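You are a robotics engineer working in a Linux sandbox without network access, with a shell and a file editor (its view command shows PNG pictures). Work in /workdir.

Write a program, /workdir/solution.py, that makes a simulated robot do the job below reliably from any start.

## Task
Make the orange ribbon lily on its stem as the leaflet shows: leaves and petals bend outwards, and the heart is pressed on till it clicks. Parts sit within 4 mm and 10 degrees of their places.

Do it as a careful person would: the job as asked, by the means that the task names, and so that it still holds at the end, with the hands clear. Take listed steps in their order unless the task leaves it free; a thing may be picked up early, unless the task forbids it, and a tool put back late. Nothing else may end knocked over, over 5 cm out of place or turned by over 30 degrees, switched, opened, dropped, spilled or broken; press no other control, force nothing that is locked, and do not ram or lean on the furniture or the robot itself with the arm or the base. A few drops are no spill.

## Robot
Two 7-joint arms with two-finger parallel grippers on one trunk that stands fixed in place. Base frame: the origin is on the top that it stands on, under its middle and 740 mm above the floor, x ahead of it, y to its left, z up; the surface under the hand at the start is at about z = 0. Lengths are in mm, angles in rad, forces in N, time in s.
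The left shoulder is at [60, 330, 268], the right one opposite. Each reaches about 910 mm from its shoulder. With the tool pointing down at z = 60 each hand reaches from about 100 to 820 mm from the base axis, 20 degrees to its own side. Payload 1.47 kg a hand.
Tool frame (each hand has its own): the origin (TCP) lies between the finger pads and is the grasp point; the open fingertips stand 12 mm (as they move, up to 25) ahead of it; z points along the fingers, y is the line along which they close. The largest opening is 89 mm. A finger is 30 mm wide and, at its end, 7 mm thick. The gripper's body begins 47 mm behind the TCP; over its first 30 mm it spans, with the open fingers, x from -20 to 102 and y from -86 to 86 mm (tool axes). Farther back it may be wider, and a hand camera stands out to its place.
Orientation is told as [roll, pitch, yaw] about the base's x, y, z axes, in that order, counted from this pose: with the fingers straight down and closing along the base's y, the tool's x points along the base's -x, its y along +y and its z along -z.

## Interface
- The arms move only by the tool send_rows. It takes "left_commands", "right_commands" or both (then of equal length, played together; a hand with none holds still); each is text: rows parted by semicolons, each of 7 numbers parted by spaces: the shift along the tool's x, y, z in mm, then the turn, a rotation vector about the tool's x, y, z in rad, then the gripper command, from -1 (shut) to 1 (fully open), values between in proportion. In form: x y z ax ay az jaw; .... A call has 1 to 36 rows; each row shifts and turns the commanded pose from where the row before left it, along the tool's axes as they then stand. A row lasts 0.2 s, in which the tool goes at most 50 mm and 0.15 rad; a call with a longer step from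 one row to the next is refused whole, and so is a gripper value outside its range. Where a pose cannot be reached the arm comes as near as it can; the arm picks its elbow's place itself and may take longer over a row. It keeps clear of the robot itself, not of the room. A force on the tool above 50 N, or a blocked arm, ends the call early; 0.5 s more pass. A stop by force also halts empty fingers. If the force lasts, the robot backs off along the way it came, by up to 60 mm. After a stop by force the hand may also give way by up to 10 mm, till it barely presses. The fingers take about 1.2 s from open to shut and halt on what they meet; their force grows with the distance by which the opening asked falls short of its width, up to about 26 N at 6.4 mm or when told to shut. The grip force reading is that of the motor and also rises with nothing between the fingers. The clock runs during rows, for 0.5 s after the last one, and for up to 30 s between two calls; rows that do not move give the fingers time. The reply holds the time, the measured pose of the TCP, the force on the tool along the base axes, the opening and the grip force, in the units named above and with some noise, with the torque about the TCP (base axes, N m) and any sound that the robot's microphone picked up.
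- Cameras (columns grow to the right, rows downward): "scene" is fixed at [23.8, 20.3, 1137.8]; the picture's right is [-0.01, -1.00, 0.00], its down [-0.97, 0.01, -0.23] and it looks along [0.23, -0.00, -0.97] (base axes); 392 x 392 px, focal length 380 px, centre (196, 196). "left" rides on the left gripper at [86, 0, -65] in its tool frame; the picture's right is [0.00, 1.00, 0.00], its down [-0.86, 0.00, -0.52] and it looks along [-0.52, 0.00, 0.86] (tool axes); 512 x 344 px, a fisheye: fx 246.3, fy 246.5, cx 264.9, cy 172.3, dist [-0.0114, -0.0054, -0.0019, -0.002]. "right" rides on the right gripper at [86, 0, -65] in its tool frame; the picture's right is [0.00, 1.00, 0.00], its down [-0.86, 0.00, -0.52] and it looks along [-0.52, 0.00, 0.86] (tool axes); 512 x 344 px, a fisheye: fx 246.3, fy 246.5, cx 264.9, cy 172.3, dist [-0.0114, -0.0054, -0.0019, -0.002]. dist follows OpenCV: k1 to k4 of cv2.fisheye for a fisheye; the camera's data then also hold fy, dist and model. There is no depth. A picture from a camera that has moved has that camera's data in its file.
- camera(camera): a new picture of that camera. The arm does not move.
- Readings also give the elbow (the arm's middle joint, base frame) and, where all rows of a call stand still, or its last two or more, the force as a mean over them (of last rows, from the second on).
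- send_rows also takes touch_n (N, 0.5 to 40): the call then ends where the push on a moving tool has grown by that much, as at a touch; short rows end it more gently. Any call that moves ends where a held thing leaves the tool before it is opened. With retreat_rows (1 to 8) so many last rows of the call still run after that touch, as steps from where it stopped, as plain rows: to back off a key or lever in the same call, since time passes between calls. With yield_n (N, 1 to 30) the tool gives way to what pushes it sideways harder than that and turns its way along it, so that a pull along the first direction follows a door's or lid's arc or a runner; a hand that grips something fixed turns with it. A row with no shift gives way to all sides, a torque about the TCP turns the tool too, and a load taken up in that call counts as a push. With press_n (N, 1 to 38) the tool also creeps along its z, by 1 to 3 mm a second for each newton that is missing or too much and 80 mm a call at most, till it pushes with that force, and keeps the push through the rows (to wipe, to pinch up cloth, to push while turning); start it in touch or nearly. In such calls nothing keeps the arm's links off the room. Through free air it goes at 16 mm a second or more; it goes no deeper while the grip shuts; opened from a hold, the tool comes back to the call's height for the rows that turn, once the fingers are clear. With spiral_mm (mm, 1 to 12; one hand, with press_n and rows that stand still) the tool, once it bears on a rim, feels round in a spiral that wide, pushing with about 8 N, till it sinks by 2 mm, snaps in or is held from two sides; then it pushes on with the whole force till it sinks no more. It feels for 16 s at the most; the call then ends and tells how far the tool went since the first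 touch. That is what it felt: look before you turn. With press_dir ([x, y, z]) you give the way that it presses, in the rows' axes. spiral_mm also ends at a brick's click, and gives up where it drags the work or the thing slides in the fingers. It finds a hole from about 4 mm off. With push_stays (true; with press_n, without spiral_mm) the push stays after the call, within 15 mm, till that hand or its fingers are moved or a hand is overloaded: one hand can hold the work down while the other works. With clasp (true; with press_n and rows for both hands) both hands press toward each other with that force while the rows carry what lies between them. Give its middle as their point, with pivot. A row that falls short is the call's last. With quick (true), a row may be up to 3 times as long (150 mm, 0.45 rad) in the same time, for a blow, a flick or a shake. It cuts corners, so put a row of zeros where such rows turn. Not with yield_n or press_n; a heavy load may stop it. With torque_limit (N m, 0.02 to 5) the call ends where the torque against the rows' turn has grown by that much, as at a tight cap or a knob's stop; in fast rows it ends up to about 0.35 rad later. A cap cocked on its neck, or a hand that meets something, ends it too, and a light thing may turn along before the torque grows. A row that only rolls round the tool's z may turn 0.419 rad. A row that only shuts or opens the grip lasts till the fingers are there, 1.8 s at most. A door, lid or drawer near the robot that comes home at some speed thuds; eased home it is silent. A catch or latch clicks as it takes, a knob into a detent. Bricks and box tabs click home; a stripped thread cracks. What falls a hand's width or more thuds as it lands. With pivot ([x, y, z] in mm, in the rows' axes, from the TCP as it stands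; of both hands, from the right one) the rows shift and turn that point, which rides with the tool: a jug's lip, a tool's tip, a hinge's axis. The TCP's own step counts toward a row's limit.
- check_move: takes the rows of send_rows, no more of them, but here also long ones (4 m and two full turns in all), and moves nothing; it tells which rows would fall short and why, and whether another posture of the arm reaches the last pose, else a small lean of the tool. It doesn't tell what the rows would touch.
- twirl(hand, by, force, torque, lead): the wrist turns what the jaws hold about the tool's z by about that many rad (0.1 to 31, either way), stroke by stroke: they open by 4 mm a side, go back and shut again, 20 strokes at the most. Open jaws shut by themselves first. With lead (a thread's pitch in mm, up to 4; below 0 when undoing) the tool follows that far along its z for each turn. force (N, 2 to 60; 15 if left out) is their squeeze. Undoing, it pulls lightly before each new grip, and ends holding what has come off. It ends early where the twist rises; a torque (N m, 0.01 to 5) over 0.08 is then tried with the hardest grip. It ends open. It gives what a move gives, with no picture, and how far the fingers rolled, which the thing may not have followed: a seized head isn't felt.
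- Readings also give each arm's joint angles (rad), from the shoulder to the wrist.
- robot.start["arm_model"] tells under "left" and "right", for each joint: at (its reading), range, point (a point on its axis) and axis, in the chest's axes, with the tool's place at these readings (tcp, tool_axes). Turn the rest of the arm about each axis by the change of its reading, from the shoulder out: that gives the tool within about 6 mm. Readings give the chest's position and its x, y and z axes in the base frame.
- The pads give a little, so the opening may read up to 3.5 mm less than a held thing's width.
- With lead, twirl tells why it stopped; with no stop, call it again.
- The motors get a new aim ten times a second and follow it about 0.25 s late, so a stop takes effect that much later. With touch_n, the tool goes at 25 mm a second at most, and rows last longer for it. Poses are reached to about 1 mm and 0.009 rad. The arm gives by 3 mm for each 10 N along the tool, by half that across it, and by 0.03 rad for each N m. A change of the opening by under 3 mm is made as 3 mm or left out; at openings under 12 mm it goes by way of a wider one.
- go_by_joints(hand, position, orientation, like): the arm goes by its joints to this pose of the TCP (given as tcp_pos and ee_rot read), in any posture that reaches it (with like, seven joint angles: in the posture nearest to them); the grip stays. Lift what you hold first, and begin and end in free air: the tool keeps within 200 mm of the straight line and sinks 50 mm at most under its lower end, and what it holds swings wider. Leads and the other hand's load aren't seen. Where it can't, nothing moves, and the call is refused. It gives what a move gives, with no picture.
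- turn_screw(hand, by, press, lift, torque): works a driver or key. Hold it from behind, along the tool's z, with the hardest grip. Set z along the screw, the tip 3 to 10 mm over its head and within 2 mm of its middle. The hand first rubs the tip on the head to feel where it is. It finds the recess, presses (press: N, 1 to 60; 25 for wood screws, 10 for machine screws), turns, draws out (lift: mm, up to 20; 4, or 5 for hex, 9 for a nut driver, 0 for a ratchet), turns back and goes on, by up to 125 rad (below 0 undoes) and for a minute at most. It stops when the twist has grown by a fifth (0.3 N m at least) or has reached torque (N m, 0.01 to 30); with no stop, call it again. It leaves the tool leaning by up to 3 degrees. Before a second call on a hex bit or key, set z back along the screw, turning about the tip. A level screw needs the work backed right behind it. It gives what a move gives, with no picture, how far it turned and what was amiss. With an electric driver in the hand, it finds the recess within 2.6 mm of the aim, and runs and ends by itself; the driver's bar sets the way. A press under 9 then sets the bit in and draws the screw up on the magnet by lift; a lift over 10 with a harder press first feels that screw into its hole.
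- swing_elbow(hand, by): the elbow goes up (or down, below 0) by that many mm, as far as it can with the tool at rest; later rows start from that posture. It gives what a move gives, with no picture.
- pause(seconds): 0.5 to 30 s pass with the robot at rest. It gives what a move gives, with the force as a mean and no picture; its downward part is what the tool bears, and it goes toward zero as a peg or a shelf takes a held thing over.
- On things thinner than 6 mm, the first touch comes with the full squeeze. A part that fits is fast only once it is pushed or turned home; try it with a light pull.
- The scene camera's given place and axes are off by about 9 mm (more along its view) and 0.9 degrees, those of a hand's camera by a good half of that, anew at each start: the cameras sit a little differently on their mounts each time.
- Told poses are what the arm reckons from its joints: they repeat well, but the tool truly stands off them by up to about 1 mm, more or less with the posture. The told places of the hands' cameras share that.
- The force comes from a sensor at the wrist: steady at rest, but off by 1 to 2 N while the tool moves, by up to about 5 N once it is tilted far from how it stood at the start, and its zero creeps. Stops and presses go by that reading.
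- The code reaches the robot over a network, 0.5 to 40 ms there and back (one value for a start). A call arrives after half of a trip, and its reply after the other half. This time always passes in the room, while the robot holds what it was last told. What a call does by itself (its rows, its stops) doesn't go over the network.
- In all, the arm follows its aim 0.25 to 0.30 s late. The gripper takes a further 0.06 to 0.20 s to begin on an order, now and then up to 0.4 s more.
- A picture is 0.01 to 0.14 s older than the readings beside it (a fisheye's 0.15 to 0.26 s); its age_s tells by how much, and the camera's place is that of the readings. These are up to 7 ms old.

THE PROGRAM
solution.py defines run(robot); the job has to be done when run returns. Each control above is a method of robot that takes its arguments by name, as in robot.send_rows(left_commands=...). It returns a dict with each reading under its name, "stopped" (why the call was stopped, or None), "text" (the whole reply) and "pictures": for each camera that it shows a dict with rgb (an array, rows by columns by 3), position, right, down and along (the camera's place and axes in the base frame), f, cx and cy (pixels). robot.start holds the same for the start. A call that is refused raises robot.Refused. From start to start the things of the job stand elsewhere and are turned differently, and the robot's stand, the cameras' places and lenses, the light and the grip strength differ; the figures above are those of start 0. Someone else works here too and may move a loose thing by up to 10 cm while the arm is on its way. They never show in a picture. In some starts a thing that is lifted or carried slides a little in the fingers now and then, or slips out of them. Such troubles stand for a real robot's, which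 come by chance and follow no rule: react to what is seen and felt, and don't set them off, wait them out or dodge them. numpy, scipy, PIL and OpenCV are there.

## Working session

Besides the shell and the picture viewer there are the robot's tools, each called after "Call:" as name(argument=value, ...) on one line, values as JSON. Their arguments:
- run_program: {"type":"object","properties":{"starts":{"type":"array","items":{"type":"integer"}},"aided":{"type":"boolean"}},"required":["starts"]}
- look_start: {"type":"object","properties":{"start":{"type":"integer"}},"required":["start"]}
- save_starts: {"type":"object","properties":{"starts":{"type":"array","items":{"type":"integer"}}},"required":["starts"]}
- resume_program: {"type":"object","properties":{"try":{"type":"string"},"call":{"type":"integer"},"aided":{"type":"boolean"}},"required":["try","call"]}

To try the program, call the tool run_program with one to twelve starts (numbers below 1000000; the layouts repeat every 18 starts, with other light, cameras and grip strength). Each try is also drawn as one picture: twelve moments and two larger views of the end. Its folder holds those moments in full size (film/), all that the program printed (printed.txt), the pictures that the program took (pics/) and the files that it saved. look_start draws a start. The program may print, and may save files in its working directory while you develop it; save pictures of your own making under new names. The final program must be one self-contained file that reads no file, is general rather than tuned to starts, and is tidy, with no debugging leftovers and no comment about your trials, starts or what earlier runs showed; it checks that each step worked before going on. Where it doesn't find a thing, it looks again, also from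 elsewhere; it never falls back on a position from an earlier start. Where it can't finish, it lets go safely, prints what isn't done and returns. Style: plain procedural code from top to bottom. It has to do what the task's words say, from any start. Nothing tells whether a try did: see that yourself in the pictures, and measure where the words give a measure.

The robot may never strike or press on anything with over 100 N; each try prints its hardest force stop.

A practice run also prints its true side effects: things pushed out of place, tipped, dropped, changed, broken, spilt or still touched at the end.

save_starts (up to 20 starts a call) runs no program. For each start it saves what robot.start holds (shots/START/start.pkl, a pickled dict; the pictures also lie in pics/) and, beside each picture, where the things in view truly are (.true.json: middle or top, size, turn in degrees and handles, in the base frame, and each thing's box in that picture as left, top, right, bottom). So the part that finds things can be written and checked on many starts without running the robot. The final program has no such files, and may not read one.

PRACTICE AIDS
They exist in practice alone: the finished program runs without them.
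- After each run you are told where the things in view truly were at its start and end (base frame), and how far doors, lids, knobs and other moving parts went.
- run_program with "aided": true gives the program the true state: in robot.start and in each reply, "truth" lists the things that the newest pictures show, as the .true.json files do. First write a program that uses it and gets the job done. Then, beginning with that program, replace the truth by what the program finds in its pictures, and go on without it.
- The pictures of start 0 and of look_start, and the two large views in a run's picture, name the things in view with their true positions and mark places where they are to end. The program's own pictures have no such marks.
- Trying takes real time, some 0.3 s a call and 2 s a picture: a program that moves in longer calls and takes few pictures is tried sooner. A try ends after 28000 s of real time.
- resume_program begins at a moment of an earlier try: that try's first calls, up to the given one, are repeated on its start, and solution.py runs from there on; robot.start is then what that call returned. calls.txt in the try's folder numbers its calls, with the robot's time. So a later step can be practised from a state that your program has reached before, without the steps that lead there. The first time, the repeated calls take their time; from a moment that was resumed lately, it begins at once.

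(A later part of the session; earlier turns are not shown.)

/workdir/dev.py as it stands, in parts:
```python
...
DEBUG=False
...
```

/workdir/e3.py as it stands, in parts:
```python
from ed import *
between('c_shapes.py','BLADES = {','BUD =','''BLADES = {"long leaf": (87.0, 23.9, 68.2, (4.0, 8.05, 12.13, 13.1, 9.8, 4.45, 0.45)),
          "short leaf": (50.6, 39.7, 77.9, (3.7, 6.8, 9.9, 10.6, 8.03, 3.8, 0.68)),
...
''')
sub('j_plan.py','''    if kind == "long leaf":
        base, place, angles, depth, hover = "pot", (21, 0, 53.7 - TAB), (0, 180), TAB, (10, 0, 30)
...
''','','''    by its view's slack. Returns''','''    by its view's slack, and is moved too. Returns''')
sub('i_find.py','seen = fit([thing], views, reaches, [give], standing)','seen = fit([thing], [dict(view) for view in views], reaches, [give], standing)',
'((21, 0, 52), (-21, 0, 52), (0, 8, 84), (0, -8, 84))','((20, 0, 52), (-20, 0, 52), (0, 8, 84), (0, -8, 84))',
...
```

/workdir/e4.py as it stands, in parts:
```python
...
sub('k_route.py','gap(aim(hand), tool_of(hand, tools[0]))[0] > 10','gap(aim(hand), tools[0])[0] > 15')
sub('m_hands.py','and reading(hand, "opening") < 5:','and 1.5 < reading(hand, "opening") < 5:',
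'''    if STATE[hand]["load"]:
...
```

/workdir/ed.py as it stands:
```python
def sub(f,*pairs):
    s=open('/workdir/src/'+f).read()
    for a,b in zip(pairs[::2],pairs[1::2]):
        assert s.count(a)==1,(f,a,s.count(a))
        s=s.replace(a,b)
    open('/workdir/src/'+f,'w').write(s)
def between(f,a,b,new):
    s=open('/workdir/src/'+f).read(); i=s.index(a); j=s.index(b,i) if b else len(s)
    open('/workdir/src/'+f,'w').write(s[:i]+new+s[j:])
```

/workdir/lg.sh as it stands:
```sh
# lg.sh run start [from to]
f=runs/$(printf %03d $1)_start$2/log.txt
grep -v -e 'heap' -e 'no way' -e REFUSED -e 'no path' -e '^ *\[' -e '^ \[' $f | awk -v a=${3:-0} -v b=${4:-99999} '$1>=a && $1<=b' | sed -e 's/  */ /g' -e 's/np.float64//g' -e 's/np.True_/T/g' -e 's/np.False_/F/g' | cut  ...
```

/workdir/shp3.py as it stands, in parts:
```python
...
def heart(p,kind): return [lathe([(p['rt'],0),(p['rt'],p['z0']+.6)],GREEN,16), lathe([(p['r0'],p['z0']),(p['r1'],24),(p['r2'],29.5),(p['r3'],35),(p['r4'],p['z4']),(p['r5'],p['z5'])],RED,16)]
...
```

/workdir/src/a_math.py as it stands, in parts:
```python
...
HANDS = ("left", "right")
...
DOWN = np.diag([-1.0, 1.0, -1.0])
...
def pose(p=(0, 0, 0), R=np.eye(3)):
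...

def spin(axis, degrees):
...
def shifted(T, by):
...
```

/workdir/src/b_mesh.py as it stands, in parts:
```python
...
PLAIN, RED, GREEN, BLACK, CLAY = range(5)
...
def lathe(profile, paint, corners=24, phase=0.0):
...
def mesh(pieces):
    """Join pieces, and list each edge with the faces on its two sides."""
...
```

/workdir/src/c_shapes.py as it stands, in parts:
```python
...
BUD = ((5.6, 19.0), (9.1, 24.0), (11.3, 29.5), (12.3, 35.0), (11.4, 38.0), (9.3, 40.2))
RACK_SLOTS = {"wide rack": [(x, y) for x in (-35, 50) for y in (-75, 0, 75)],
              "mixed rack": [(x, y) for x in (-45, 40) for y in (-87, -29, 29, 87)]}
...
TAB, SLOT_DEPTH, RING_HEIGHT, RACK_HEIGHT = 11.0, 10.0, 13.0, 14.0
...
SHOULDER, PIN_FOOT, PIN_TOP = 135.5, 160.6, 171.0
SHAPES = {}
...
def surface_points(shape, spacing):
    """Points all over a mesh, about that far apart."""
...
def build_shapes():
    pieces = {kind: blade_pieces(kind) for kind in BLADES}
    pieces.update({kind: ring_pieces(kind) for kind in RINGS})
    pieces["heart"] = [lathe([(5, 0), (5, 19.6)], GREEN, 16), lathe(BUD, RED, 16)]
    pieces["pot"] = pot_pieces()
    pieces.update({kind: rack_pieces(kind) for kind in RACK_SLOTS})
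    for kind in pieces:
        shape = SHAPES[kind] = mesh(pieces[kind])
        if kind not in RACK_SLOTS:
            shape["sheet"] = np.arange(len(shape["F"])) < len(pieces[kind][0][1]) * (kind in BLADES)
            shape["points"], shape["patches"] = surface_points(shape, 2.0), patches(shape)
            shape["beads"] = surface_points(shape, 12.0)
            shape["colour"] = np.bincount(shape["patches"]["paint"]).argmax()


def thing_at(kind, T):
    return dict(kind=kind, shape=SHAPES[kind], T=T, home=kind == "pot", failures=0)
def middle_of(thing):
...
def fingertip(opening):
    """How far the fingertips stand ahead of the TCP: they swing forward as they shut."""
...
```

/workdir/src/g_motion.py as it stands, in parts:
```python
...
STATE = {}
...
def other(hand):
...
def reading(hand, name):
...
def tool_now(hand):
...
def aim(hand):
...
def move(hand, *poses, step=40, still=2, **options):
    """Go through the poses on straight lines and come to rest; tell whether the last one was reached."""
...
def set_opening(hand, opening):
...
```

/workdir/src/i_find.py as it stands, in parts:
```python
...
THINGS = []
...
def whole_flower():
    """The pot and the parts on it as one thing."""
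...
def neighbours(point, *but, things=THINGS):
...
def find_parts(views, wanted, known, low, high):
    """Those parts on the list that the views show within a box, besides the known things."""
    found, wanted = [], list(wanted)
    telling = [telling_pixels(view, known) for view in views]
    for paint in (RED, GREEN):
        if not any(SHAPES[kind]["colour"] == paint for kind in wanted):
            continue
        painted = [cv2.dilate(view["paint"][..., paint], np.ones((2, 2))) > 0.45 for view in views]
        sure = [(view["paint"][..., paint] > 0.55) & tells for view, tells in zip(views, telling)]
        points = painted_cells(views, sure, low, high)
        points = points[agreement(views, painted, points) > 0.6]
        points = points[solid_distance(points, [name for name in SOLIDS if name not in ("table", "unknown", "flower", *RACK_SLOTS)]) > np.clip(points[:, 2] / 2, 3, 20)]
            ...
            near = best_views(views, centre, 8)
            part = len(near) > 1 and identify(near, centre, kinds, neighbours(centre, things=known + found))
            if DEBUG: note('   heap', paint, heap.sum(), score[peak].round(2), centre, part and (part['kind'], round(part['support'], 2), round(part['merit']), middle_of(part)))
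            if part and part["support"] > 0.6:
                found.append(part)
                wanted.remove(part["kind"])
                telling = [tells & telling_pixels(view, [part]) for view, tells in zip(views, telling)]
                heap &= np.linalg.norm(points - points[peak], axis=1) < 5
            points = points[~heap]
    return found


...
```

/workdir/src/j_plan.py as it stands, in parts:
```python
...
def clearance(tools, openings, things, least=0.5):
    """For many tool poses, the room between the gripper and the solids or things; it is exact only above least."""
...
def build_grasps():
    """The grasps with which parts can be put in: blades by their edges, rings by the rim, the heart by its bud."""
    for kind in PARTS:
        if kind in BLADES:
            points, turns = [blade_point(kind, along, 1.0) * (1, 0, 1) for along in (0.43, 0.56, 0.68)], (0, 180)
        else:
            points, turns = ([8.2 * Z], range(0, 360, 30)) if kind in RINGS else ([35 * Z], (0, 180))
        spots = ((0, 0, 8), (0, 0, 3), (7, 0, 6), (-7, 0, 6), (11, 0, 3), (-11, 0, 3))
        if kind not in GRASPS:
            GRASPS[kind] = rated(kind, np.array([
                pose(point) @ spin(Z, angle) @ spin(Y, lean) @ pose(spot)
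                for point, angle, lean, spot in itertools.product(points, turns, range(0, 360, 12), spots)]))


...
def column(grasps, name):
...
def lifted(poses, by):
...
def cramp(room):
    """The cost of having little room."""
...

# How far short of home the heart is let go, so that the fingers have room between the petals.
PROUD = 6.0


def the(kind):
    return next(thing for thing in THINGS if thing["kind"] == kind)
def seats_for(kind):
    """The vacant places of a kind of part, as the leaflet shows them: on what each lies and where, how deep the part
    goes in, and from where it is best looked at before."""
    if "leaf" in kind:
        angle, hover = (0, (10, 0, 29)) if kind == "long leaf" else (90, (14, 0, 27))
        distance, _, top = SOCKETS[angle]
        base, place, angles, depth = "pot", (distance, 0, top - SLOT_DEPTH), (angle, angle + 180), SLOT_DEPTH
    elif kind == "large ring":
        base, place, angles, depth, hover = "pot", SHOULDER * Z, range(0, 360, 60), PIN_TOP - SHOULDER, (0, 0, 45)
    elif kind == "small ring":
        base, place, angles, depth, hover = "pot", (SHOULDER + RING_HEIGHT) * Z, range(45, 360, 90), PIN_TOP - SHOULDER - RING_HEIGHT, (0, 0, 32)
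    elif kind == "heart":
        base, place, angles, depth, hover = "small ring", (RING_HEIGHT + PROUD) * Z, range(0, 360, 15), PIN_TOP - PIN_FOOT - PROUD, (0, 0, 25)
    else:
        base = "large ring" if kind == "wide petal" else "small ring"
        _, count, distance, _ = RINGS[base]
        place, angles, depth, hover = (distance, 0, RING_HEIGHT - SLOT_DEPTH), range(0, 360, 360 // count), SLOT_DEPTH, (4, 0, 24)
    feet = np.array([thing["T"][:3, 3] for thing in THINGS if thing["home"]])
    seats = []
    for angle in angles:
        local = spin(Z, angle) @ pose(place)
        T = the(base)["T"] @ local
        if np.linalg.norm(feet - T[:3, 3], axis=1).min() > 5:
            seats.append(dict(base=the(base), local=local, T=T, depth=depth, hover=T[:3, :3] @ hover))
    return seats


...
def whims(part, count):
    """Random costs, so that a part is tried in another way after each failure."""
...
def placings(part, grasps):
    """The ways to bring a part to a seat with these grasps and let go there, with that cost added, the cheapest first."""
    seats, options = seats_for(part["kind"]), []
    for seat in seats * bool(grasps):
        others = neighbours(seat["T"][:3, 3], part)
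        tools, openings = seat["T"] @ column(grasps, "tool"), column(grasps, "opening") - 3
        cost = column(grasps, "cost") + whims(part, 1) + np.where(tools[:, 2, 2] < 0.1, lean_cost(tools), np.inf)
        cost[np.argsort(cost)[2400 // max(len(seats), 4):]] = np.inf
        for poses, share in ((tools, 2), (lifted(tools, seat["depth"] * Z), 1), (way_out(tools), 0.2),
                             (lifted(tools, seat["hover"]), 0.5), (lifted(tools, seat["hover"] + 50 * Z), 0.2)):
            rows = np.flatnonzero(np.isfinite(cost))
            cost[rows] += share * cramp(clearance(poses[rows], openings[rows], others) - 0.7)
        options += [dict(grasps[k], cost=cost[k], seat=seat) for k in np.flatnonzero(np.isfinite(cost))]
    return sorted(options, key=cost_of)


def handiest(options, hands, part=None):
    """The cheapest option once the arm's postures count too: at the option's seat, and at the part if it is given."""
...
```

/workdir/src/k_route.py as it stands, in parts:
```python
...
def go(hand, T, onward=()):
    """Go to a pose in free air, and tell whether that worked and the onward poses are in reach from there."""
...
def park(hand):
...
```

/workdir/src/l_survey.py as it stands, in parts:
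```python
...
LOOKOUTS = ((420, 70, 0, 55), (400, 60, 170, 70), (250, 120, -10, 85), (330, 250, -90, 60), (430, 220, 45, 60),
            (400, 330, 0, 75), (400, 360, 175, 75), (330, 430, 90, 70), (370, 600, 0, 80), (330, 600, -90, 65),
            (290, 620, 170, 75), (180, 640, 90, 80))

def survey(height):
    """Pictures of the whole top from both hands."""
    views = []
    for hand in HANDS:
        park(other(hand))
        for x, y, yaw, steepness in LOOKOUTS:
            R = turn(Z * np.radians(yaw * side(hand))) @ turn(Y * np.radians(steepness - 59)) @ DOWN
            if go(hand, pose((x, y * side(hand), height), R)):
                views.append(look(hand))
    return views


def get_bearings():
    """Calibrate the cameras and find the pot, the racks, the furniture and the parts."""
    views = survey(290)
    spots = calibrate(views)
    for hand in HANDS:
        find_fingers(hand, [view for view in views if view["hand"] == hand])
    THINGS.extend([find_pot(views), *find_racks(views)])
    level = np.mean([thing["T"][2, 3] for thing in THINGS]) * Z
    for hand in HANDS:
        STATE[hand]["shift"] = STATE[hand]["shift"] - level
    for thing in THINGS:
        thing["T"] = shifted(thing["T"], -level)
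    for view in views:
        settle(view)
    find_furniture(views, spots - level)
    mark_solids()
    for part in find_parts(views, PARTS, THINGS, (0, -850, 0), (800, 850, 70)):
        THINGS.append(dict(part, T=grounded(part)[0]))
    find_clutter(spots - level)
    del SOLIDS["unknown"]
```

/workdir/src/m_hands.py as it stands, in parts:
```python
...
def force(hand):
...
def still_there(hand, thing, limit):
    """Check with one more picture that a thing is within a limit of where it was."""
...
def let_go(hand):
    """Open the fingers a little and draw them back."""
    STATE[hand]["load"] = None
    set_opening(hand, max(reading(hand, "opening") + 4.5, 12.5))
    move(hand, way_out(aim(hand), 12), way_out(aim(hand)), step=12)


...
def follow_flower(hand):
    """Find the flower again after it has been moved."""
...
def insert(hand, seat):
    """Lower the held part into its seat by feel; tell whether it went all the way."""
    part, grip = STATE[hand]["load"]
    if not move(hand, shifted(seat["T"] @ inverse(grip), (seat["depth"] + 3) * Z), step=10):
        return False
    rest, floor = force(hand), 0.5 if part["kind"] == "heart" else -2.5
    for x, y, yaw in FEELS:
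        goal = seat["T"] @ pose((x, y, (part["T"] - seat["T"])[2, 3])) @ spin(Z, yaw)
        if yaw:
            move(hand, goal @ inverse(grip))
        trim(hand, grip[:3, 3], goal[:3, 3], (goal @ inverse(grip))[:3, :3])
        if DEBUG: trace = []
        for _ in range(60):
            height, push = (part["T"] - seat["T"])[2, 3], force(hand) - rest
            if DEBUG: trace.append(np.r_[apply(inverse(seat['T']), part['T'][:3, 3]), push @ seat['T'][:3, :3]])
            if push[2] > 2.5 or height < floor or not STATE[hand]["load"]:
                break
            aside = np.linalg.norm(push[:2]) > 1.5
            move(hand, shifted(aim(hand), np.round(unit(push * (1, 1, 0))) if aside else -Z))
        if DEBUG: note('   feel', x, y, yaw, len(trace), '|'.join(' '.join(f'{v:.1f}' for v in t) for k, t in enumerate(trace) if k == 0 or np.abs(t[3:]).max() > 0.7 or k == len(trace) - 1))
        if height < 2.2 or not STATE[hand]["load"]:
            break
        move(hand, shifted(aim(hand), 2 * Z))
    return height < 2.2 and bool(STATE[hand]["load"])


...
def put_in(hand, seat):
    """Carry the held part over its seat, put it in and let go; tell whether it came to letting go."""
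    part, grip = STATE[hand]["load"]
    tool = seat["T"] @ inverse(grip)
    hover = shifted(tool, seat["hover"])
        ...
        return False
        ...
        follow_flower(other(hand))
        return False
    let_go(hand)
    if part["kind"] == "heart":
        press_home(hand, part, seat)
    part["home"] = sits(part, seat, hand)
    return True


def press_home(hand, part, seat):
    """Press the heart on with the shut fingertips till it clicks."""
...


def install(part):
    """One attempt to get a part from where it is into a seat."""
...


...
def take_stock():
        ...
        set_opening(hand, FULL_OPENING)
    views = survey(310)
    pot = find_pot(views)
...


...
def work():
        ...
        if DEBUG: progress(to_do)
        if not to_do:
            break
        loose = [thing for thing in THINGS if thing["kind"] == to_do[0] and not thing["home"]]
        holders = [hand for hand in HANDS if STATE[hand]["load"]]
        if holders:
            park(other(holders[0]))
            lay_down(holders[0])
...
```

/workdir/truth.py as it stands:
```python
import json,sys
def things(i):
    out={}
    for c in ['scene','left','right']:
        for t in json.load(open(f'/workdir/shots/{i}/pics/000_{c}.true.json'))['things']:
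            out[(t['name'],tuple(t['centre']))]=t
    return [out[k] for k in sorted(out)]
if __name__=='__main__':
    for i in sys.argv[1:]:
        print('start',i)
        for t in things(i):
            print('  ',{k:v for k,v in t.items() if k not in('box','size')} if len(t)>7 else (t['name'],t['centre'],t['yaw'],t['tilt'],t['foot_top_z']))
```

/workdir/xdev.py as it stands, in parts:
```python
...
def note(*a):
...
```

```bash
cd /workdir; for s in 8 5 3; do echo == $s; sh lg.sh 15 $s 0 9999 330 | sed -n '/PART heart/,$p' | grep -v -e above -e 'still there' -e 'at grasp' | awk '/ press /{n++; if (n<6) next} {print}' | head -48; done | cut -c1-300
```

```text
== 8
 324 452 PART heart [ 349.44 -388.82 9.48] 0
 337 471 refit heart 0.79 [0.66 2.48] [ 349.39 -389.07 8.9 ]
 337 475 plan ('right', True, (4.3), (24.6), array([-0.06, -0.04, -1. ]))
 347 482 gripped [ 0.06 0.03 -0.05] 23.2 24.6 23.8
 348 484 holding right 23.2 3.0
 363 501 measure 0.65 0.75 [ 31. 74. 182. 174. 174. 147.] part [-0.83 1.34 -0.05] 7.3 seat [-1.04 0.46 1.91] 0.3
 373 508 feel 0 0 0 8 0.1 0.1 7.0 0.1 -0.0 -0.1|0.2 -0.1 2.9 -0.3 -0.1 0.8|0.5 -0.2 0.7 -1.4 0.1 1.6|0.5 -0.1 0.3 -0.2 0.0 -0.0
 375 510 PRESS right
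 395 523 SOUND ['heard: snap']
 402 529 PROBE 0 [(39, 60.3, 0.0, [-0.8, 4.6, -1.0]), (37, 58.2, 0.0, [-0.7, 4.6, -1.1]), (35, 56.2, 0.0, [-0.8, 4.4, -0.9]), (33, 54.7, 0.0, [-0.8, 4.9, 0.2]), (31, 54.5, 0.0, [-0.8, 4.9, 1.6]), (28, 53.2, 0.0, [-0.5, 5.1, 3.6]), (24, 45.1, 22.8, [0.9, 5.6, -1.0]), (20, 41.1, 22.8, [0.9, 5.4, -1.0]
 415 537 PROBE 30 [(37, 58.4, 0.0, [1.2, 3.9, -1.8]), (34, 55.2, 0.0, [1.3, 4.0, -1.8]), (28, 53.0, 0.0, [1.0, 4.6, 3.2])]
 428 545 PROBE 60 [(37, 58.0, 0.0, [3.4, 3.1, -2.2]), (34, 55.1, 0.0, [3.4, 3.2, -2.2]), (28, 53.1, 0.0, [3.1, 3.5, 3.1])]
 431 547 measure 0.62 0.61 [ 63. 282. 140. 292.] part [-1.09 -0.03 0.62] 3.2 seat [ 0.23 -0.02 -0.08] 0.8
 431 547 sits True [-0.24 -1.29 0.72] [-3.71 1.51 0.49]
== 5
 269 350 PART heart [ 208.27 -134.96 9.44] 0
 279 364 rack 0.79 [-1.59 -0.44 0.22]
 279 369 refit heart 0.76 [1.06 1.49] [ 208.16 -135.44 8.46]
 279 373 plan ('right', True, (4.9), (24.6), array([ 0.09, 0.11, -0.99]))
 291 382 gripped [-0.36 -0.12 0.32] 22.4 24.6 28.3
 292 384 holding right 22.4 2.2
 311 405 measure 0.78 0.41 [ 68. 51. 219. 33. 162. 355.] part [0.33 2.09 1.18] 2.5 seat [-0.8 0.35 1.02] 0.6
 327 422 follow ((0.73), array([0.52, 0.98, 1.5 ]), (0.24716677348942065))
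 327 424 holding right 22.4 2.1
 347 447 measure 0.65 0.53 [ 17. 79. 220. 103. 164. 349.] part [0.03 1.14 0.07] 6.8 seat [-1.69 -0.04 0.78] 0.9
 364 458 feel 0 0 0 10 -0.3 -0.1 7.4 0.0 -0.3 -0.0|-0.1 0.2 -1.2 0.1 -0.1 -0.3
 366 459 PRESS right
 393 480 PROBE 0 [(39, 56.3, 0.0, [0.9, -0.7, -0.0]), (37, 54.3, 0.0, [0.9, -0.9, -0.2]), (35, 52.5, 0.0, [1.0, -0.3, 2.2]), (33, 52.3, 0.0, [0.8, -0.2, 2.9]), (31, 51.7, 0.0, [0.8, 0.6, 4.9]), (28, 44.5, 22.4, [0.9, -0.6, 0.2]), (24, 40.9, 22.4, [0.6, -0.7, 0.0]), (20, 36.6, 22.4, [0.9, -0.9, 0.1])
 406 487 PROBE 30 [(37, 54.5, 0.0, [0.9, -0.6, -0.0]), (34, 52.2, 0.0, [0.8, -0.2, 2.0]), (28, 45.6, 20.8, [1.4, -0.9, 2.0])]
 419 496 PROBE 60 [(37, 54.2, 0.0, [1.1, -1.2, -0.4]), (34, 52.6, 0.0, [0.2, -0.7, 2.6]), (28, 44.8, 21.9, [0.5, -1.1, -0.2])]
 422 497 measure 0.22 0.33 [ 97. 302. 147. 225.] part [0.77 0.69 0.48] 2.4 seat [-0.37 1.29 0.06] 0.7
 422 497 sits False [0. 0. 0.] [0. 0. 0.]
 441 512 measure 0.64 0.6 [ 95. 97. 102. 131. 127. 120.] part [2.03 0.04 0.56] 0.9 seat [ 1.29 -0.08 -1.74] 0.9
 441 512 sits True [-0.42 0.65 2.3 ] [ 0.11 -0.49 0.46]
== 3
 276 344 PART heart [ 173.68 -112.77 9.55] 0
 290 365 refit heart 0.8 [1.58 0.65] [ 173.91 -112.77 8.21]
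 290 372 plan ('right', True, (4.5), (24.6), array([-0.03, 0.13, -0.99]))
 301 379 gripped [0.27 0.17 0.21] 23.1 24.6 27.9
 302 381 holding right 23.1 2.5
 317 397 measure 0.8 0.64 [ 56. 50. 181. 59. 165. 290.] part [0.7 0.79 1.42] 3.8 seat [-0.07 0.03 0.93] 1.4
 327 405 feel 0 0 0 8 -0.1 0.2 7.5 -0.1 -0.3 0.2|-0.0 -0.2 0.1 -0.4 0.1 0.6
 329 407 PRESS right
 343 416 STOPPED send_rows stopped in row 2 (right hand): the held thing left the tool; the commanded pose is now the measured one
 356 427 PROBE 0 [(39, 56.4, 0.0, [-0.4, -0.1, -0.0]), (37, 54.1, 0.0, [-0.2, -0.6, 0.1]), (35, 53.0, 0.0, [0.4, -0.4, 1.9]), (33, 53.1, 0.0, [-0.1, -0.0, 1.3]), (31, 49.3, 15.1, [-0.0, -0.5, 1.9]), (28, 45.5, 21.6, [-0.7, 0.4, 1.0]), (24, 41.3, 22.9, [-0.5, 0.1, 0.3]), (20, 37.2, 22.9, [-0.4, 0.2, 
 369 438 PROBE 30 [(37, 53.8, 0.0, [-0.3, 0.1, -0.3]), (34, 52.3, 0.0, [-0.3, 0.2, 1.8]), (28, 45.8, 21.2, [-0.5, -0.1, 1.3])]
 382 447 PROBE 60 [(37, 54.5, 0.0, [-0.4, -0.0, -0.0]), (34, 52.3, 0.0, [0.1, 0.5, 1.6]), (28, 45.6, 21.2, [-0.9, 0.2, 1.8])]
 385 449 measure 0.54 0.58 [ 97. 255. 131. 184.] part [-0.29 0.7 1.05] 2.4 seat [-0.24 0.6 -0.58] 0.3
 385 449 sits False [-0.02 -0.12 1.63] [-1.33 0.39 -1.94]
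 401 464 measure 0.64 0.66 [ 99. 90. 101. 122. 151. 116.] part [ 0.86 -1.05 1.44] 1.1 seat [ 0.67 -0.67 -0.87] 0.8
 401 464 sits True [0.01 0.44 2.31] [ 0.09 0.03 -0.8 ]
```

```bash
cd /workdir; export OMP_NUM_THREADS=1; for s in 8 5 3 0; do grep -A2 PRESS runs/015_start$s/log.txt | cut -c1-120; done; sh lg.sh 15 0 0 9999 200 | sed -n '/PART heart/,$p' | grep -v -e above -e 'still there' -e 'at grasp' | cut -c1-200 | head -30; grep -h PROBE runs/015_start[80]/log.txt | grep 'PROBE 0' | cut -c200-
```

```text
  375   510 PRESS right
  375   510    no way right press_home [321.26 122.47 271.67] [ 0.  0. -1.]
  395   523    SOUND ['heard: snap']
  366   459 PRESS right
  366   459    no way right press_home [323.23  69.   271.54] [ 0.  0. -1.]
  393   480 PROBE 0 [(39, 56.3, 0.0, [0.9, -0.7, -0.0]), (37, 54.3, 0.0, [0.9, -0.9, -0.2]), (35, 52.5, 0.0, [1.0, -0.3,
  329   407 PRESS right
  329   407    no way right press_home [374.24  27.76 270.83] [ 0.  0. -1.]
  343   416    STOPPED send_rows stopped in row 2 (right hand): the held thing left the tool; the commanded pose is now 
  337   421 PRESS right
  337   421    no way right press_home [290.63  78.   270.54] [ 0.  0. -1.]
  364   441 PROBE 0 [(39, 49.6, 0.0, [0.1, -0.1, 1.9]), (37, 48.1, 0.0, [-0.0, -0.2, 2.4]), (35, 46.9, 0.0, [-0.1, 0.1, 
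--
  508   608 PRESS left
  513   610    press [ 0.12 -0.11 10.75] [-0.09  0.34 -0.1 ] []
  514   611    press [ 0.02 -0.21  9.75] [-0.19  0.42  0.29] []
 284 358 PART heart [284.46 -33.31 9.48] 0
 295 377 refit heart 0.82 [0.72 1.76] [283.89 -33.46 9.74]
 295 381 plan ('right', True, (6.0), (24.6), array([ 0.5 , 0.07, -0.86]))
 306 389 gripped [-0.23 0.15 0.47] 23.1 24.6 25.7
 307 392 holding right 23.1 1.6
 323 411 measure 0.84 0.62 [ 78. 94. 129. 174. 164. 214.] part [-1.91 1.31 0.85] 2.8 seat [-0.51 0.36 0.04] 0.6
 335 420 feel 0 0 0 9 -0.1 -0.2 7.7 0.0 -0.1 -0.0|0.1 -0.4 0.3 0.2 -0.3 0.1
 337 421 PRESS right
 364 441 PROBE 0 [(39, 49.6, 0.0, [0.1, -0.1, 1.9]), (37, 48.1, 0.0, [-0.0, -0.2, 2.4]), (35, 46.9, 0.0, [-0.1, 0.1, 3.2]), (33, 42.6, 21.6, [0.4, -0.9, -0.1]), (31, 40.3, 22.4, [0.5, -0.7, -0.0]), (2
 377 450 PROBE 30 [(37, 47.8, 0.0, [0.2, -0.3, 2.4]), (34, 46.6, 0.0, [-0.2, -0.0, 5.1]), (28, 37.0, 22.9, [1.1, -0.4, 0.4])]
 390 458 PROBE 60 [(37, 47.7, 0.0, [0.6, -0.3, 3.6]), (34, 42.8, 20.9, [1.5, 0.2, 0.7]), (28, 36.9, 22.9, [1.5, 0.1, 0.8])]
 393 460 measure 0.53 0.52 [ 93. 175. 148. 241.] part [0.8 0.57 1.66] 2.1 seat [0.19 0.16 0.15] 0.9
 393 460 sits False [0.11 0.74 1.5 ] [-0. 0.1 2.68]
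 407 475 measure 0.66 0.63 [ 90. 98. 91. 151. 136. 151.] part [ 0.51 -0.04 2.12] 1.9 seat [ 0.83 -0.12 -0.75] 0.8
 407 475 sits True [-0.27 -0.16 2.87] [-0.52 0.21 -2.5 ]
 407 475 PART heart [291.26 78.25 183.65] 1
 417 499 refit heart 0.62 [0.46 3.78] [290.81 78.2 183.67]
 417 509 plan ('left', True, (2.0), (24.6), array([ 0.21, -0. , -0.98]))
 427 517 gripped [-0.29 -0.06 0.22] 22.4 24.6 25.8
 428 520 holding left 22.4 1.1
 442 537 measure 0.86 0.59 [ 79. 119. 154. 225.] part [-0.26 0.7 -0.05] 3.5 seat [-0.79 0.58 -0.24] 0.9
 471 572 follow ((0.75), array([ 0.39, -0.88, 0.14]), (0.3505003592111742))
 471 574 holding left 22.4 0.8
 492 596 measure 0.83 0.53 [ 86. 80. 117. 155. 155. 226.] part [-0.21 0.09 0.21] 5.5 seat [ 0.61 0.86 -0.06] 0.6
 506 607 feel 0 0 0 8 -0.1 -0.2 7.1 -0.1 -0.0 -0.1|0.1 0.4 -0.1 0.2 0.4 -0.5
 508 608 PRESS left
 513 610 press [ 0.12 -0.11 10.75] [-0.09 0.34 -0.1 ] []
 514 611 press [ 0.02 -0.21 9.75] [-0.19 0.42 0.29] []
 515 611 press [-0.08 -0.11 8.65] [-0.33 0.41 0.27] []
 516 612 press [-0.08 -0.11 7.65] [-0.31 0.56 0.29] []
, (28, 37.3, 22.9, [0.4, -0.7, 0.1]), (24, 32.9, 22.9, [0.5, -0.8, 0.1]), (20, 29.2, 22.4, [0.5, -0.7, 0.2])]
0.3]), (28, 28.1, 22.4, [-0.8, -2.4, 0.2]), (24, 24.1, 22.4, [-0.5, -2.1, 0.2]), (20, 19.8, 22.4, [-0.7, -1.9, 0.2])]
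(28, 53.2, 0.0, [-0.5, 5.1, 3.6]), (24, 45.1, 22.8, [0.9, 5.6, -1.0]), (20, 41.1, 22.8, [0.9, 5.4, -1.0])]
```

```bash
cd /workdir; export OMP_NUM_THREADS=1; python sv.py 45 300 15/8:363m 15/8:431m 15/5:311m 15/5:441m 15/3:317m 15/3:401m
```

```text
(no output)
```

View /workdir/v/a.png

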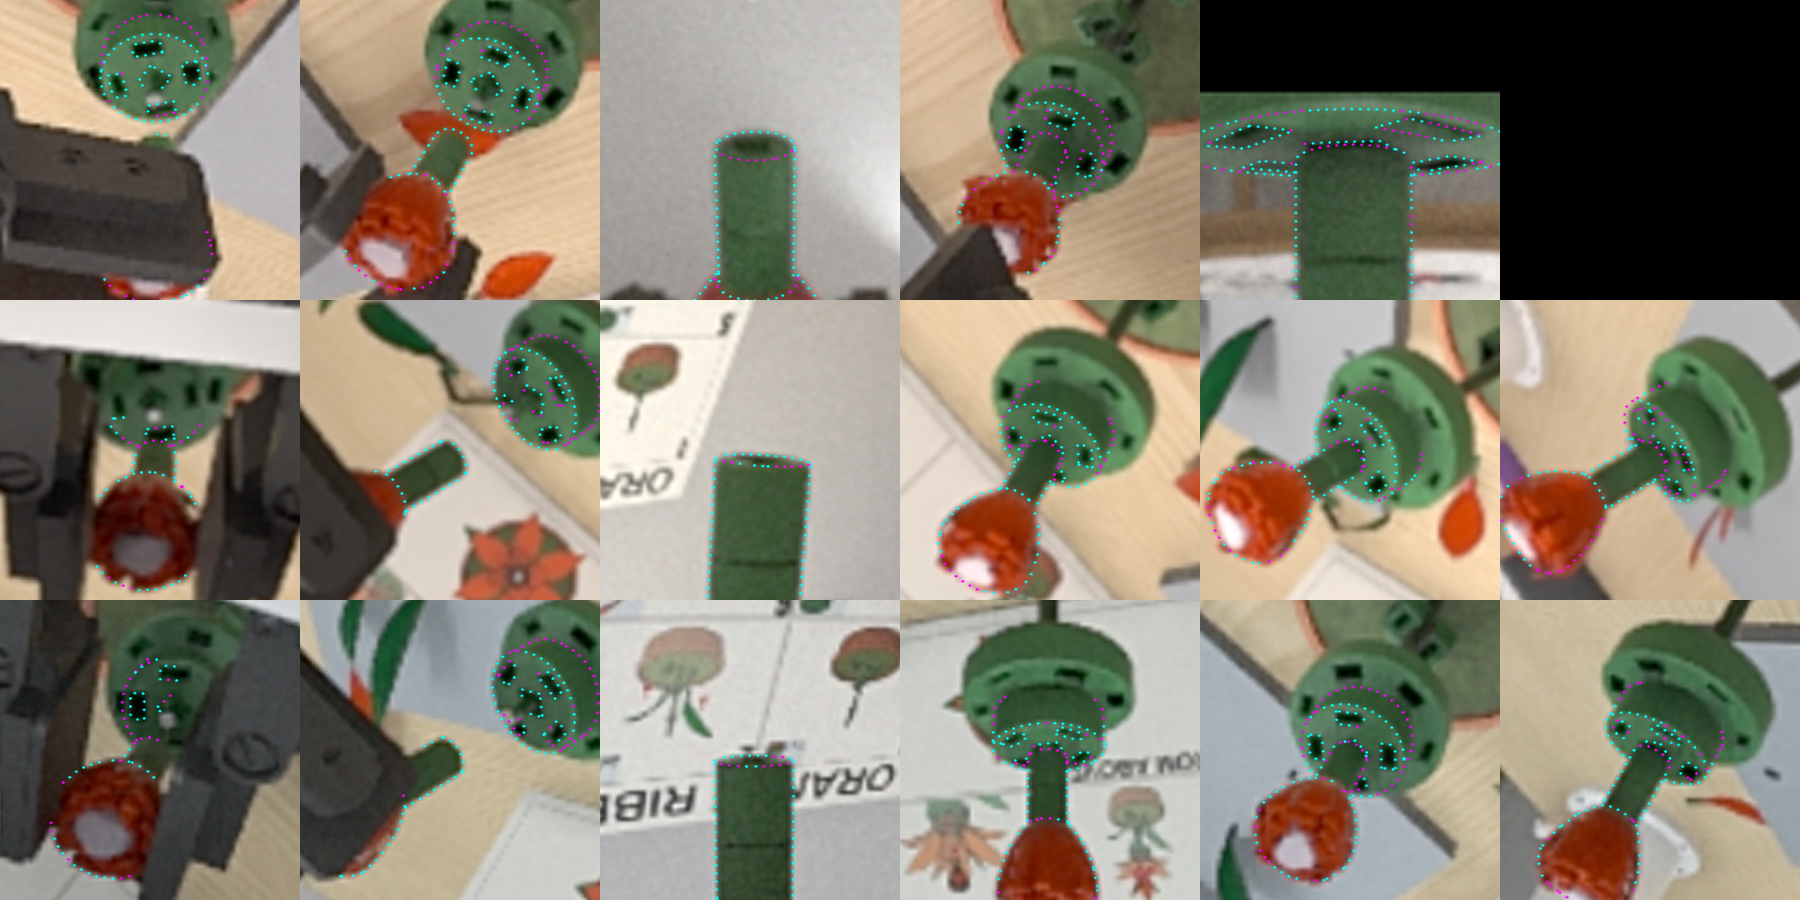

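```bash
cd /workdir; sh lg.sh 15 0 515 9999 700 | awk '/ press /{printf "%s;", $0; next} {print}' | sed -e 's/ [0-9]* [0-9]* press//g' | cut -c1-1500
```

```text
 [-0.08 -0.11 8.65] [-0.33 0.41 0.27] []; [-0.08 -0.11 7.65] [-0.31 0.56 0.29] []; [-0.08 -0.11 7.65] [-0.28 0.63 0.35] []; [ 0.32 -0.31 6.85] [-0.17 0.79 2.41] []; [ 0.42 -0.51 6.75] [-0.55 1.16 4.49] []; [ 0.52 -0.91 6.35] [-0.97 1.46 6.17] []; [ 0.72 -0.71 6.35] [-1.55 1.28 7.84] []; [ 0.72 -0.71 6.35] [-1.78 1.18 8.23] []; [ 0.92 -0.8 6.25] [-2.09 1.52 11. ] []; [ 0.92 -0.9 6.25] [-2.7 1.77 11.84] []; [ 0.72 -1.1 6.15] [-2.11 1.9 13.14] []; [ 0.72 -1.8 6.35] [-2.19 1.82 14.52] []; 527 620 SOUND ['heard: snap']
 [ 0.52 -1.2 5.55] [-3.37 2.39 15.36] []; [ 0.72 -1.5 5.55] [-5.58 3.83 17.58] []; [ 0.92 -1.9 5.45] [-3.83 4.11 18.8 ] []; [ 1.12 -1.9 5.45] [-4.32 3.04 20.14] []; [ 1.42 -2.3 5.45] [-4.82 3.36 21.99] []; [ 1.52 -2.9 5.65] [-5.54 3.93 23.89] []; [ 1.82 -3.1 5.64] [-5.91 2.68 25.24] []; [ 1.91 -3.4 5.64] [-4.66 3.28 26.64] []; [ 2.11 -3.8 5.34] [-5.05 3.88 28.38] []; [ 2.32 -3.89 5.34] [-5.46 2.56 29.63] []; [ 2.52 -4.09 5.34] [-6.28 3. 31.53] []; [ 2.52 -4.29 5.34] [-7.05 4.04 33.65] []; [ 2.62 -4.3 5.24] [-7.85 4.96 35.66] []; 567 648 PROBE 0 [(39, 39.5, 22.0, [-0.6, -2.1, 0.7]), (37, 37.1, 22.9, [-0.6, -2.2, 0.5]), (35, 34.7, 22.9, [-0.6, -1.0, 0.4]), (33, 33.7, 22.9, [-0.5, -2.4, 0.2]), (31, 31.0, 22.9, [-0.6, -0.8, 0.3]), (28, 28.1, 22.4, [-0.8, -2.4, 0.2]), (24, 24.1, 22.4, [-0.5, -2.1, 0.2]), (20, 19.8, 22.4, [-0.7, -1.9, 0.2])]
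 580 656 PROBE 30 [(37, 36.9, 22.9, [0.4, -2.3, 0.3]), (34, 33.6, 22.9, [-0.5, -0.7, 0.2]), (28, 28.1, 22.9, [-0.2, -0.7, 0.3])]
 593 666 PROBE 60 [(37, 36.9, 22.9, [-0.2, -0.4, 0.5]), (34, 34.1, 22.9, [-0.8, -0.1, 0.6]), (28, 28.1, 22.9, [-0.3, -0.3, 0.4])]
 596 667 measure 0.54 0.41 [ 0. 115. 0. 174.] part [-0.69 -0.42 1.61] 1.8 seat [-0.19 -0.31 1.24] 0.4
 596 667 sits False [-0.76 -0.27 1.61] [-0.22 1.52 -0.9 ]
 609 678 measure 0.7 0.56 [ 99. 100. 101. 139. 141. 141.] part [-0.24 -0.81 1.51] 2.3 seat [-0.11 -0.44 0.15] 0.4
 609 678 sits True [-0.19 -0.33 1.37] [-0.26 0.88 -2.25]
```

```bash
cd /workdir; export OMP_NUM_THREADS=1; grep heap runs/014_start4/log.txt | awk '$1<100 && $4==1' | sed -e 's/  */ /g' -e 's/np.float64//g' | cut -c1-130; sed -n 60,80p dev.py; cat t.py | head -30
```

```text
 78 112 heap 1 2875 1.0 [ 22.72 -550.69 19.64] ('wide petal', (0.37), 22, array([ 25.89, -545.68, 17.9 ]))
 78 116 heap 1 1970 1.0 [ 33.88 -531.08 38.03] ('wide petal', (0.38), 22, array([ 36.39, -541.95, 26.53]))
 78 119 heap 1 2524 1.0 [ 31.5 -466.36 14.12] ('wide petal', (0.29), -16, array([ 25.82, -452.24, 3.66]))
 78 122 heap 1 554 1.0 [ 76.17 132.22 12.53] ('heart', (0.87), 218, array([ 84.78, 137.16, 7.38]))
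 78 126 heap 1 2322 1.0 [106.59 631.05 18.03] ('wide petal', (0.91), 314, array([105.01, 627.7 , 1.72]))
 78 130 heap 1 2658 1.0 [ 116.71 -454.97 23.9 ] ('wide petal', (0.42), 53, array([ 120.8 , -458.15, 9.37]))
 78 135 heap 1 1819 1.0 [243.23 416.84 21.2 ] ('wide petal', (0.93), 530, array([237.03, 409.92, 8.33]))
 78 140 heap 1 1330 1.0 [ 289.39 -139.39 18.96] ('upright petal', (0.94), 536, array([ 289.07, -145.74, 11.81]))
 78 145 heap 1 2108 1.0 [347.75 712.85 17.57] ('wide petal', (0.91), 491, array([353.85, 714.66, 2.7 ]))
 78 150 heap 1 1792 1.0 [343.43 492.47 43.21] ('wide petal', (0.91), 464, array([347.13, 491.87, 29.32]))
 78 155 heap 1 1650 1.0 [434.6 315.92 13.07] ('wide petal', (0.94), 578, array([439.15, 318.32, 1.18]))
 78 160 heap 1 2299 1.0 [476.96 553.55 21.98] ('wide petal', (0.9), 442, array([481.18, 558.47, 8.46]))
 78 162 heap 1 403 1.0 [ 53.29 -494.99 64.16] ('upright petal', (0.29), -15, array([ 53.04, -502.57, 71.68]))
 78 165 heap 1 737 1.0 [ 131.74 -433.47 28.48] ('upright petal', (0.34), 7, array([ 120.92, -429.67, 30.45]))
 78 166 heap 1 456 1.0 [ 55.68 -552.16 63.35] ('upright petal', (0.34), 4, array([ 36.03, -548.48, 39.86]))
 78 168 heap 1 191 1.0 [ 60.39 -461.38 61.26] ('upright petal', (0.28), -21, array([ 53.11, -461.46, 29.64]))
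 78 170 heap 1 147 1.0 [327.16 -78.85 56.29] ('upright petal', (0.8), 262, array([323.14, -78.52, 36.38]))
 78 173 heap 1 165 0.64 [540.08 145.22 66.34] ('upright petal', (0.28), -43, array([553.76, 150.83, 47.55]))
 78 176 heap 1 210 0.55 [322.61 -20.03 46.37] ('upright petal', (0.82), 291, array([322.83, -20.61, 36.4 ]))
 78 178 heap 1 4 1.0 [ 0. -432. 13.5] ('upright petal', (0.2), -54, array([ -11.25, -450.92, 4.62]))
 78 180 heap 1 20 0.58 [ 85.56 -432.44 27.55] ('upright petal', (0.32), -4, array([ 109.05, -436.34, 18.75]))
 78 182 heap 1 1 1.0 [ 0. -432. 3.] ('upright petal', (0.2), -51, array([ 19.27, -444.96, -14.88]))
 78 185 heap 1 1 0.5 [ 102. -441. 0.] ('upright petal', (0.36), 21, array([ 116.62, -438.39, 19.78]))
 78 187 heap 1 2 0.38 [ 81. -438. 10.5] ('upright petal', (0.31), -14, array([ 109.75, -436.91, 16.39]))
 78 189 heap 1 4 0.32 [502.23 -33. 11.32] ('upright petal', (0.52), 142, array([497.27, -41.83, 13.61]))
 78 191 heap 1 1 0.38 [ 84. -438. 0.] ('upright petal', (0.28), -30, array([ 109.15, -439.06, 15.72]))
 78 193 heap 1 2 0.29 [ 147. -459. 64.5] ('upright petal', (0.36), 18, array([ 130.9 , -445.65, 40.54]))
 78 196 heap 1 34 0.11 [354.71 494.33 63.05] ('upright petal', (0.42), 55, array([343.93, 493.09, 38.95]))
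 78 198 heap 1 8 0.17 [ 143.62 -433.88 63.75] ('upright petal', (0.36), 18, array([ 129.89, -443.91, 33.82]))
def world(i):
    V=scene(i); THINGS.extend(thing_at(*t) for t in pickle.load(open(f'/workdir/cache/parts{i}.pkl','rb')))
    for p in THINGS[3:]:
        W=apply(p['T'],p['shape']['V']); 
        if abs(W[:,2].min())<2.5: p['T'][2,3]-=W[:,2].min()-.3
        if p['kind']=='heart': p['T']=frame(p['T'][:3,3],p['T'][:3,2],Z)
    mark_solids(); SOLIDS.pop('unknown')
    if not GRASPS: build_grasps()
    return V
from dev import *
ang=lambda T: round(np.degrees(np.arccos(-T[2,2])))
for i in map(int,sys.argv[1:]):
    t=time.time(); V=world(i); out=[]
    if i==0: print({k:len(g) for k,g in GRASPS.items()},time.time()-t)
    todo=sorted(THINGS[3:],key=lambda p:(PARTS.index(p['kind']),p['T'][2,2]>.99))
    for p in todo:
        pl=plan_pick(p,HANDS); seat=seats_for(p['kind'])[0]
        tag=p['kind'][:3]+('^' if p['T'][2,2]>.99 else '')
        if pl and 'seat' in pl: out.append(f"{tag}:{pl['hand'][0]}{pl['cost']:.0f}/{ang(p['T']@pl['tool'])}/{ang(pl['seat']['T']@pl['tool'])}"); seat=pl['seat']
        elif pl:
            h=pl['hand']; STATE[h]['load']=p,inverse(pl['tool']); STATE['reply'][h+'_opening']=pl['width']; M=plan_meeting(h)
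            grasps=GRASPS[p['kind']]; room=room_between(grasp_now(h),grasps); sec=handiest(placings(p,[g for g,r in zip(grasps,room) if r>2]),[other(h)])
            out.append(f"{tag}:H{h[0]}{pl['cost']:.0f}/{ang(p['T']@pl['tool'])}/w{pl['width']:.0f}"+(f"/m{M[0][:3,3].astype(int).tolist()}" if M else '/NOMEET')+(f"/{sec['cost']:.0f}" if sec else '/NOSEC')); seat=sec['seat'] if sec else seat
            STATE[h]['load']=None
        else: out.append(f"{tag}:NONE@{middle_of(p).round()}")
        p['T']=seat['T']@(spin(Y,2) if p['kind'] in BLADES else pose()); p['home']=True
    print(i,round(time.time()-t),*[o.replace(' ','') for o in out],flush=True)
```

```bash
cd /workdir; export OMP_NUM_THREADS=1; python - <<'E'
from ed import *
sub('c_shapes.py','''            shape["beads"] = surface_points(shape, 12.0)
''','''            shape["beads"] = surface_points(shape, 12.0)
''','''            shape["colour"] = np.bincount(shape["patches"]["paint"]).argmax()
''','''            shape["colour"] = np.bincount(shape["patches"]["paint"]).argmax()
    ball = [(BALL_RADIUS * np.sin(angle), BALL_MIDDLE - BALL_RADIUS * np.cos(angle)) for angle in np.radians(range(30, 180, 12))]
    SHAPES["heart"]["points"] = surface_points(mesh([lathe([(5, 0), *ball], PLAIN, 24)]), 2.0)
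''','''RACK_SLOTS = {''','''# To the touch the heart's bud is a ball.
BALL_RADIUS, BALL_MIDDLE = 11.7, 33.5
RACK_SLOTS = {''')
sub('j_plan.py','''# How far short of home the heart is let go, so that the fingers have room between the petals.
PROUD = 6.0


''','','''(RING_HEIGHT + PROUD) * Z, range(0, 360, 15), PIN_TOP - PIN_FOOT - PROUD, (0, 0, 25)''','''(RING_HEIGHT + 2) * Z, range(0, 360, 15), 7.6, (0, 0, 32)''',
'''hover=T[:3, :3] @ hover))''','''hover=T[:3, :3] @ hover, short=short))''',
'''    seats = []
''','''    # The heart is let go short of its seat, where the fingers still have room between the petals.
    seats, short = [], 3.5 if kind == "heart" else 0
''','''        tools, openings = seat["T"] @ column(grasps, "tool"), column(grasps, "opening") - 3
''','''        tools, openings = lifted(seat["T"] @ column(grasps, "tool"), seat["short"] * Z), column(grasps, "opening") - 3
''','''else ([35 * Z], (0, 180))''','''else ([BALL_MIDDLE * Z], (0, 180))''')
sub('m_hands.py','''rest, floor = force(hand), 0.5 if part["kind"] == "heart" else -2.5''','''rest, floor = force(hand), seat["short"] + 0.5 if seat["short"] else -2.5''',
'''        if height < 2.2 or not''','''        if height < seat["short"] + 2.2 or not''','''    return height < 2.2 and''','''    return height < seat["short"] + 2.2 and''',
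'''    if part["kind"] == "heart":
        press_home(hand, part, seat)
''','',
'''max(reading(hand, "opening") + 4.5, 12.5))''','''max(reading(hand, "opening") + (3.3 if STATE[hand]["load"][0]["kind"] == "heart" else 4.5), 12.5))''',
'''    STATE[hand]["load"] = None
    set_opening(hand, max(reading(hand, "opening") + (3.3 if STATE[hand]["load"][0]["kind"] == "heart" else 4.5), 12.5))
''','''    wider = 3.3 if STATE[hand]["load"][0]["kind"] == "heart" else 4.5
    STATE[hand]["load"] = None
    set_opening(hand, max(reading(hand, "opening") + wider, 12.5))
''')
between('m_hands.py','def press_home(','def install(','''def press_home(heart):
    """Press the heart on with the shut fingertips; tell whether it clicked."""
    top = the("small ring")["T"][:3, 3] + (RING_HEIGHT + 2 + BALL_MIDDLE + BALL_RADIUS) * Z
    tools = np.array([pose(top + fingertip(0) * Z) @ spin(Z, yaw) @ pose(R=DOWN) for yaw in range(0, 360, 15)])
    cost = cramp(clearance(lifted(tools, -4 * Z), 0, neighbours(top, heart))) + whims(heart, len(tools))
    plan = handiest([dict(tool=tools[k], cost=cost[k]) for k in np.argsort(cost)], HANDS, dict(T=pose()))
    if not plan:
        return False
    hand, tool = plan["hand"], plan["tool"]
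    park(other(hand))
    if not go(hand, shifted(tool, 60 * Z), (tool,)):
        return False
    set_opening(hand, 0)
    clicked = False
    if still_there(hand, whole_flower(), 4) and move(hand, shifted(tool, 5 * Z), step=10, touch_n=5):
        rest = force(hand)
        for _ in range(35):
            move(hand, shifted(aim(hand), np.round((tool - tool_now(hand))[:3, 3]) * (1, 1, 0) - Z))
            clicked = "snap" in STATE["reply"]["text"] or "click" in STATE["reply"]["text"]
            if DEBUG: note('   press', (tool_now(hand) - tool)[:3, 3], force(hand) - rest, clicked)
            if clicked or (force(hand) - rest)[2] > 35 or (tool_now(hand) - tool)[2, 3] < -7:
                break
    move(hand, shifted(tool, 60 * Z), step=10)
    if not clicked:
        heart["failures"] += 1
        follow_flower(hand)
    return clicked


''')
sub('m_hands.py','''        if not to_do:
            break
        loose = [thing for thing in THINGS if thing["kind"] == to_do[0] and not thing["home"]]
''','''        if not to_do:
            if press_home(the("heart")):
                break
            continue
        loose = [thing for thing in THINGS if thing["kind"] == to_do[0] and not thing["home"]]
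''','views = survey(310)','views = survey(320, 1)')
sub('l_survey.py','''def survey(height):
    """Pictures of the whole top from both hands."""''','''def survey(height, stray):
    """Pictures of the whole top from both hands; with stray, from other spots than before."""''',
'''        for x, y, yaw, steepness in LOOKOUTS:''','''        for x, y, yaw, steepness in LOOKOUTS + stray * STATE["chance"].uniform(-1, 1, (len(LOOKOUTS), 4)) * (60, 50, 30, 8):''','survey(290)','survey(290, 0)')
sub('i_find.py','''    """Those parts on the list that the views show within a box, besides the known things."""
    found, wanted = [], list(wanted)
''','''    """Those parts on the list that the views show within a box, besides the known things. The likeliest doubtful ones
    make up for those that are not shown clearly."""
    found, doubtful, wanted = [], [], list(wanted)
''','''            points = points[~heap]
    return found
''','''            elif part and part["support"] > 0.42 and part["merit"] > 70:
                doubtful.append(part)
            points = points[~heap]
    for part in sorted(doubtful, key=lambda thing: -thing["merit"]):
        if part["kind"] in wanted and all(np.linalg.norm(middle_of(part) - middle_of(thing)) > 25 for thing in known + found):
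            found.append(part)
            wanted.remove(part["kind"])
    return found
''')
E
sed -i 's/out.append(f"{tag}:NONE/out.append(f"{tag}:NONE/' t.py; (python t.py 0 1 2 3 4 5 6 7 8 > o1 2>&1 &  python t.py 9 10 11 12 13 14 15 16 17 > o2 2>&1 & ) ; sleep 570; cat o1 o2 | sed -e 's/\/m\[[^]]*\]//g' | cut -c1-420
```

```text
{'long leaf': 904, 'short leaf': 1050, 'large ring': 2160, 'small ring': 2160, 'wide petal': 970, 'upright petal': 1020, 'heart': 360} 4.189410448074341
Traceback (most recent call last):
  File "/workdir/t.py", line 8, in <module>
    pl=plan_pick(p,HANDS); seat=seats_for(p['kind'])[0]
  File "/workdir/src/j_plan.py", line 269, in plan_pick
    indirect = handiest(sorted(options, key=cost_of), hands, part)
  File "/workdir/src/j_plan.py", line 236, in handiest
    cost = option["cost"] + arm_cost(hand, *tools) / 2
                            ~~~~~~~~^^^^^^^^^^^^^^
  File "/workdir/src/j_plan.py", line 149, in arm_cost
    STATE["arm costs"][key] = min(good_postures(hand, T, alone=True)[1], default=np.inf)
                                  ~~~~~~~~~~~~~^^^^^^^^^^^^^^^^^^^^^
  File "/workdir/src/f_room.py", line 85, in good_postures
    slack, (room, own) = joint_slack(hand, joints), arm_room(hand, joints, GRIPPER, alone)
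                                                    ~~~~~~~~^^^^^^^^^^^^^^^^^^^^^^^^^^^^^^
  File "/workdir/src/f_room.py", line 52, in arm_room
    centres, radii = arm_balls(hand, joints)
                     ~~~~~~~~~^^^^^^^^^^^^^^
  File "/workdir/src/e_arms.py", line 102, in arm_balls
    if STATE[hand]["load"]:
       ~~~~~~~~~~~^^^^^^^^
KeyError: 'load'
Traceback (most recent call last):
  File "/workdir/t.py", line 8, in <module>
    pl=plan_pick(p,HANDS); seat=seats_for(p['kind'])[0]
  File "/workdir/src/j_plan.py", line 269, in plan_pick
    indirect = handiest(sorted(options, key=cost_of), hands, part)
  File "/workdir/src/j_plan.py", line 236, in handiest
    cost = option["cost"] + arm_cost(hand, *tools) / 2
                            ~~~~~~~~^^^^^^^^^^^^^^
  File "/workdir/src/j_plan.py", line 149, in arm_cost
    STATE["arm costs"][key] = min(good_postures(hand, T, alone=True)[1], default=np.inf)
                                  ~~~~~~~~~~~~~^^^^^^^^^^^^^^^^^^^^^
  File "/workdir/src/f_room.py", line 85, in good_postures
    slack, (room, own) = joint_slack(hand, joints), arm_room(hand, joints, GRIPPER, alone)
                                                    ~~~~~~~~^^^^^^^^^^^^^^^^^^^^^^^^^^^^^^
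  File "/workdir/src/f_room.py", line 52, in arm_room
    centres, radii = arm_balls(hand, joints)
                     ~~~~~~~~~^^^^^^^^^^^^^^
  File "/workdir/src/e_arms.py", line 102, in arm_balls
    if STATE[hand]["load"]:
       ~~~~~~~~~~~^^^^^^^^
KeyError: 'load'
```

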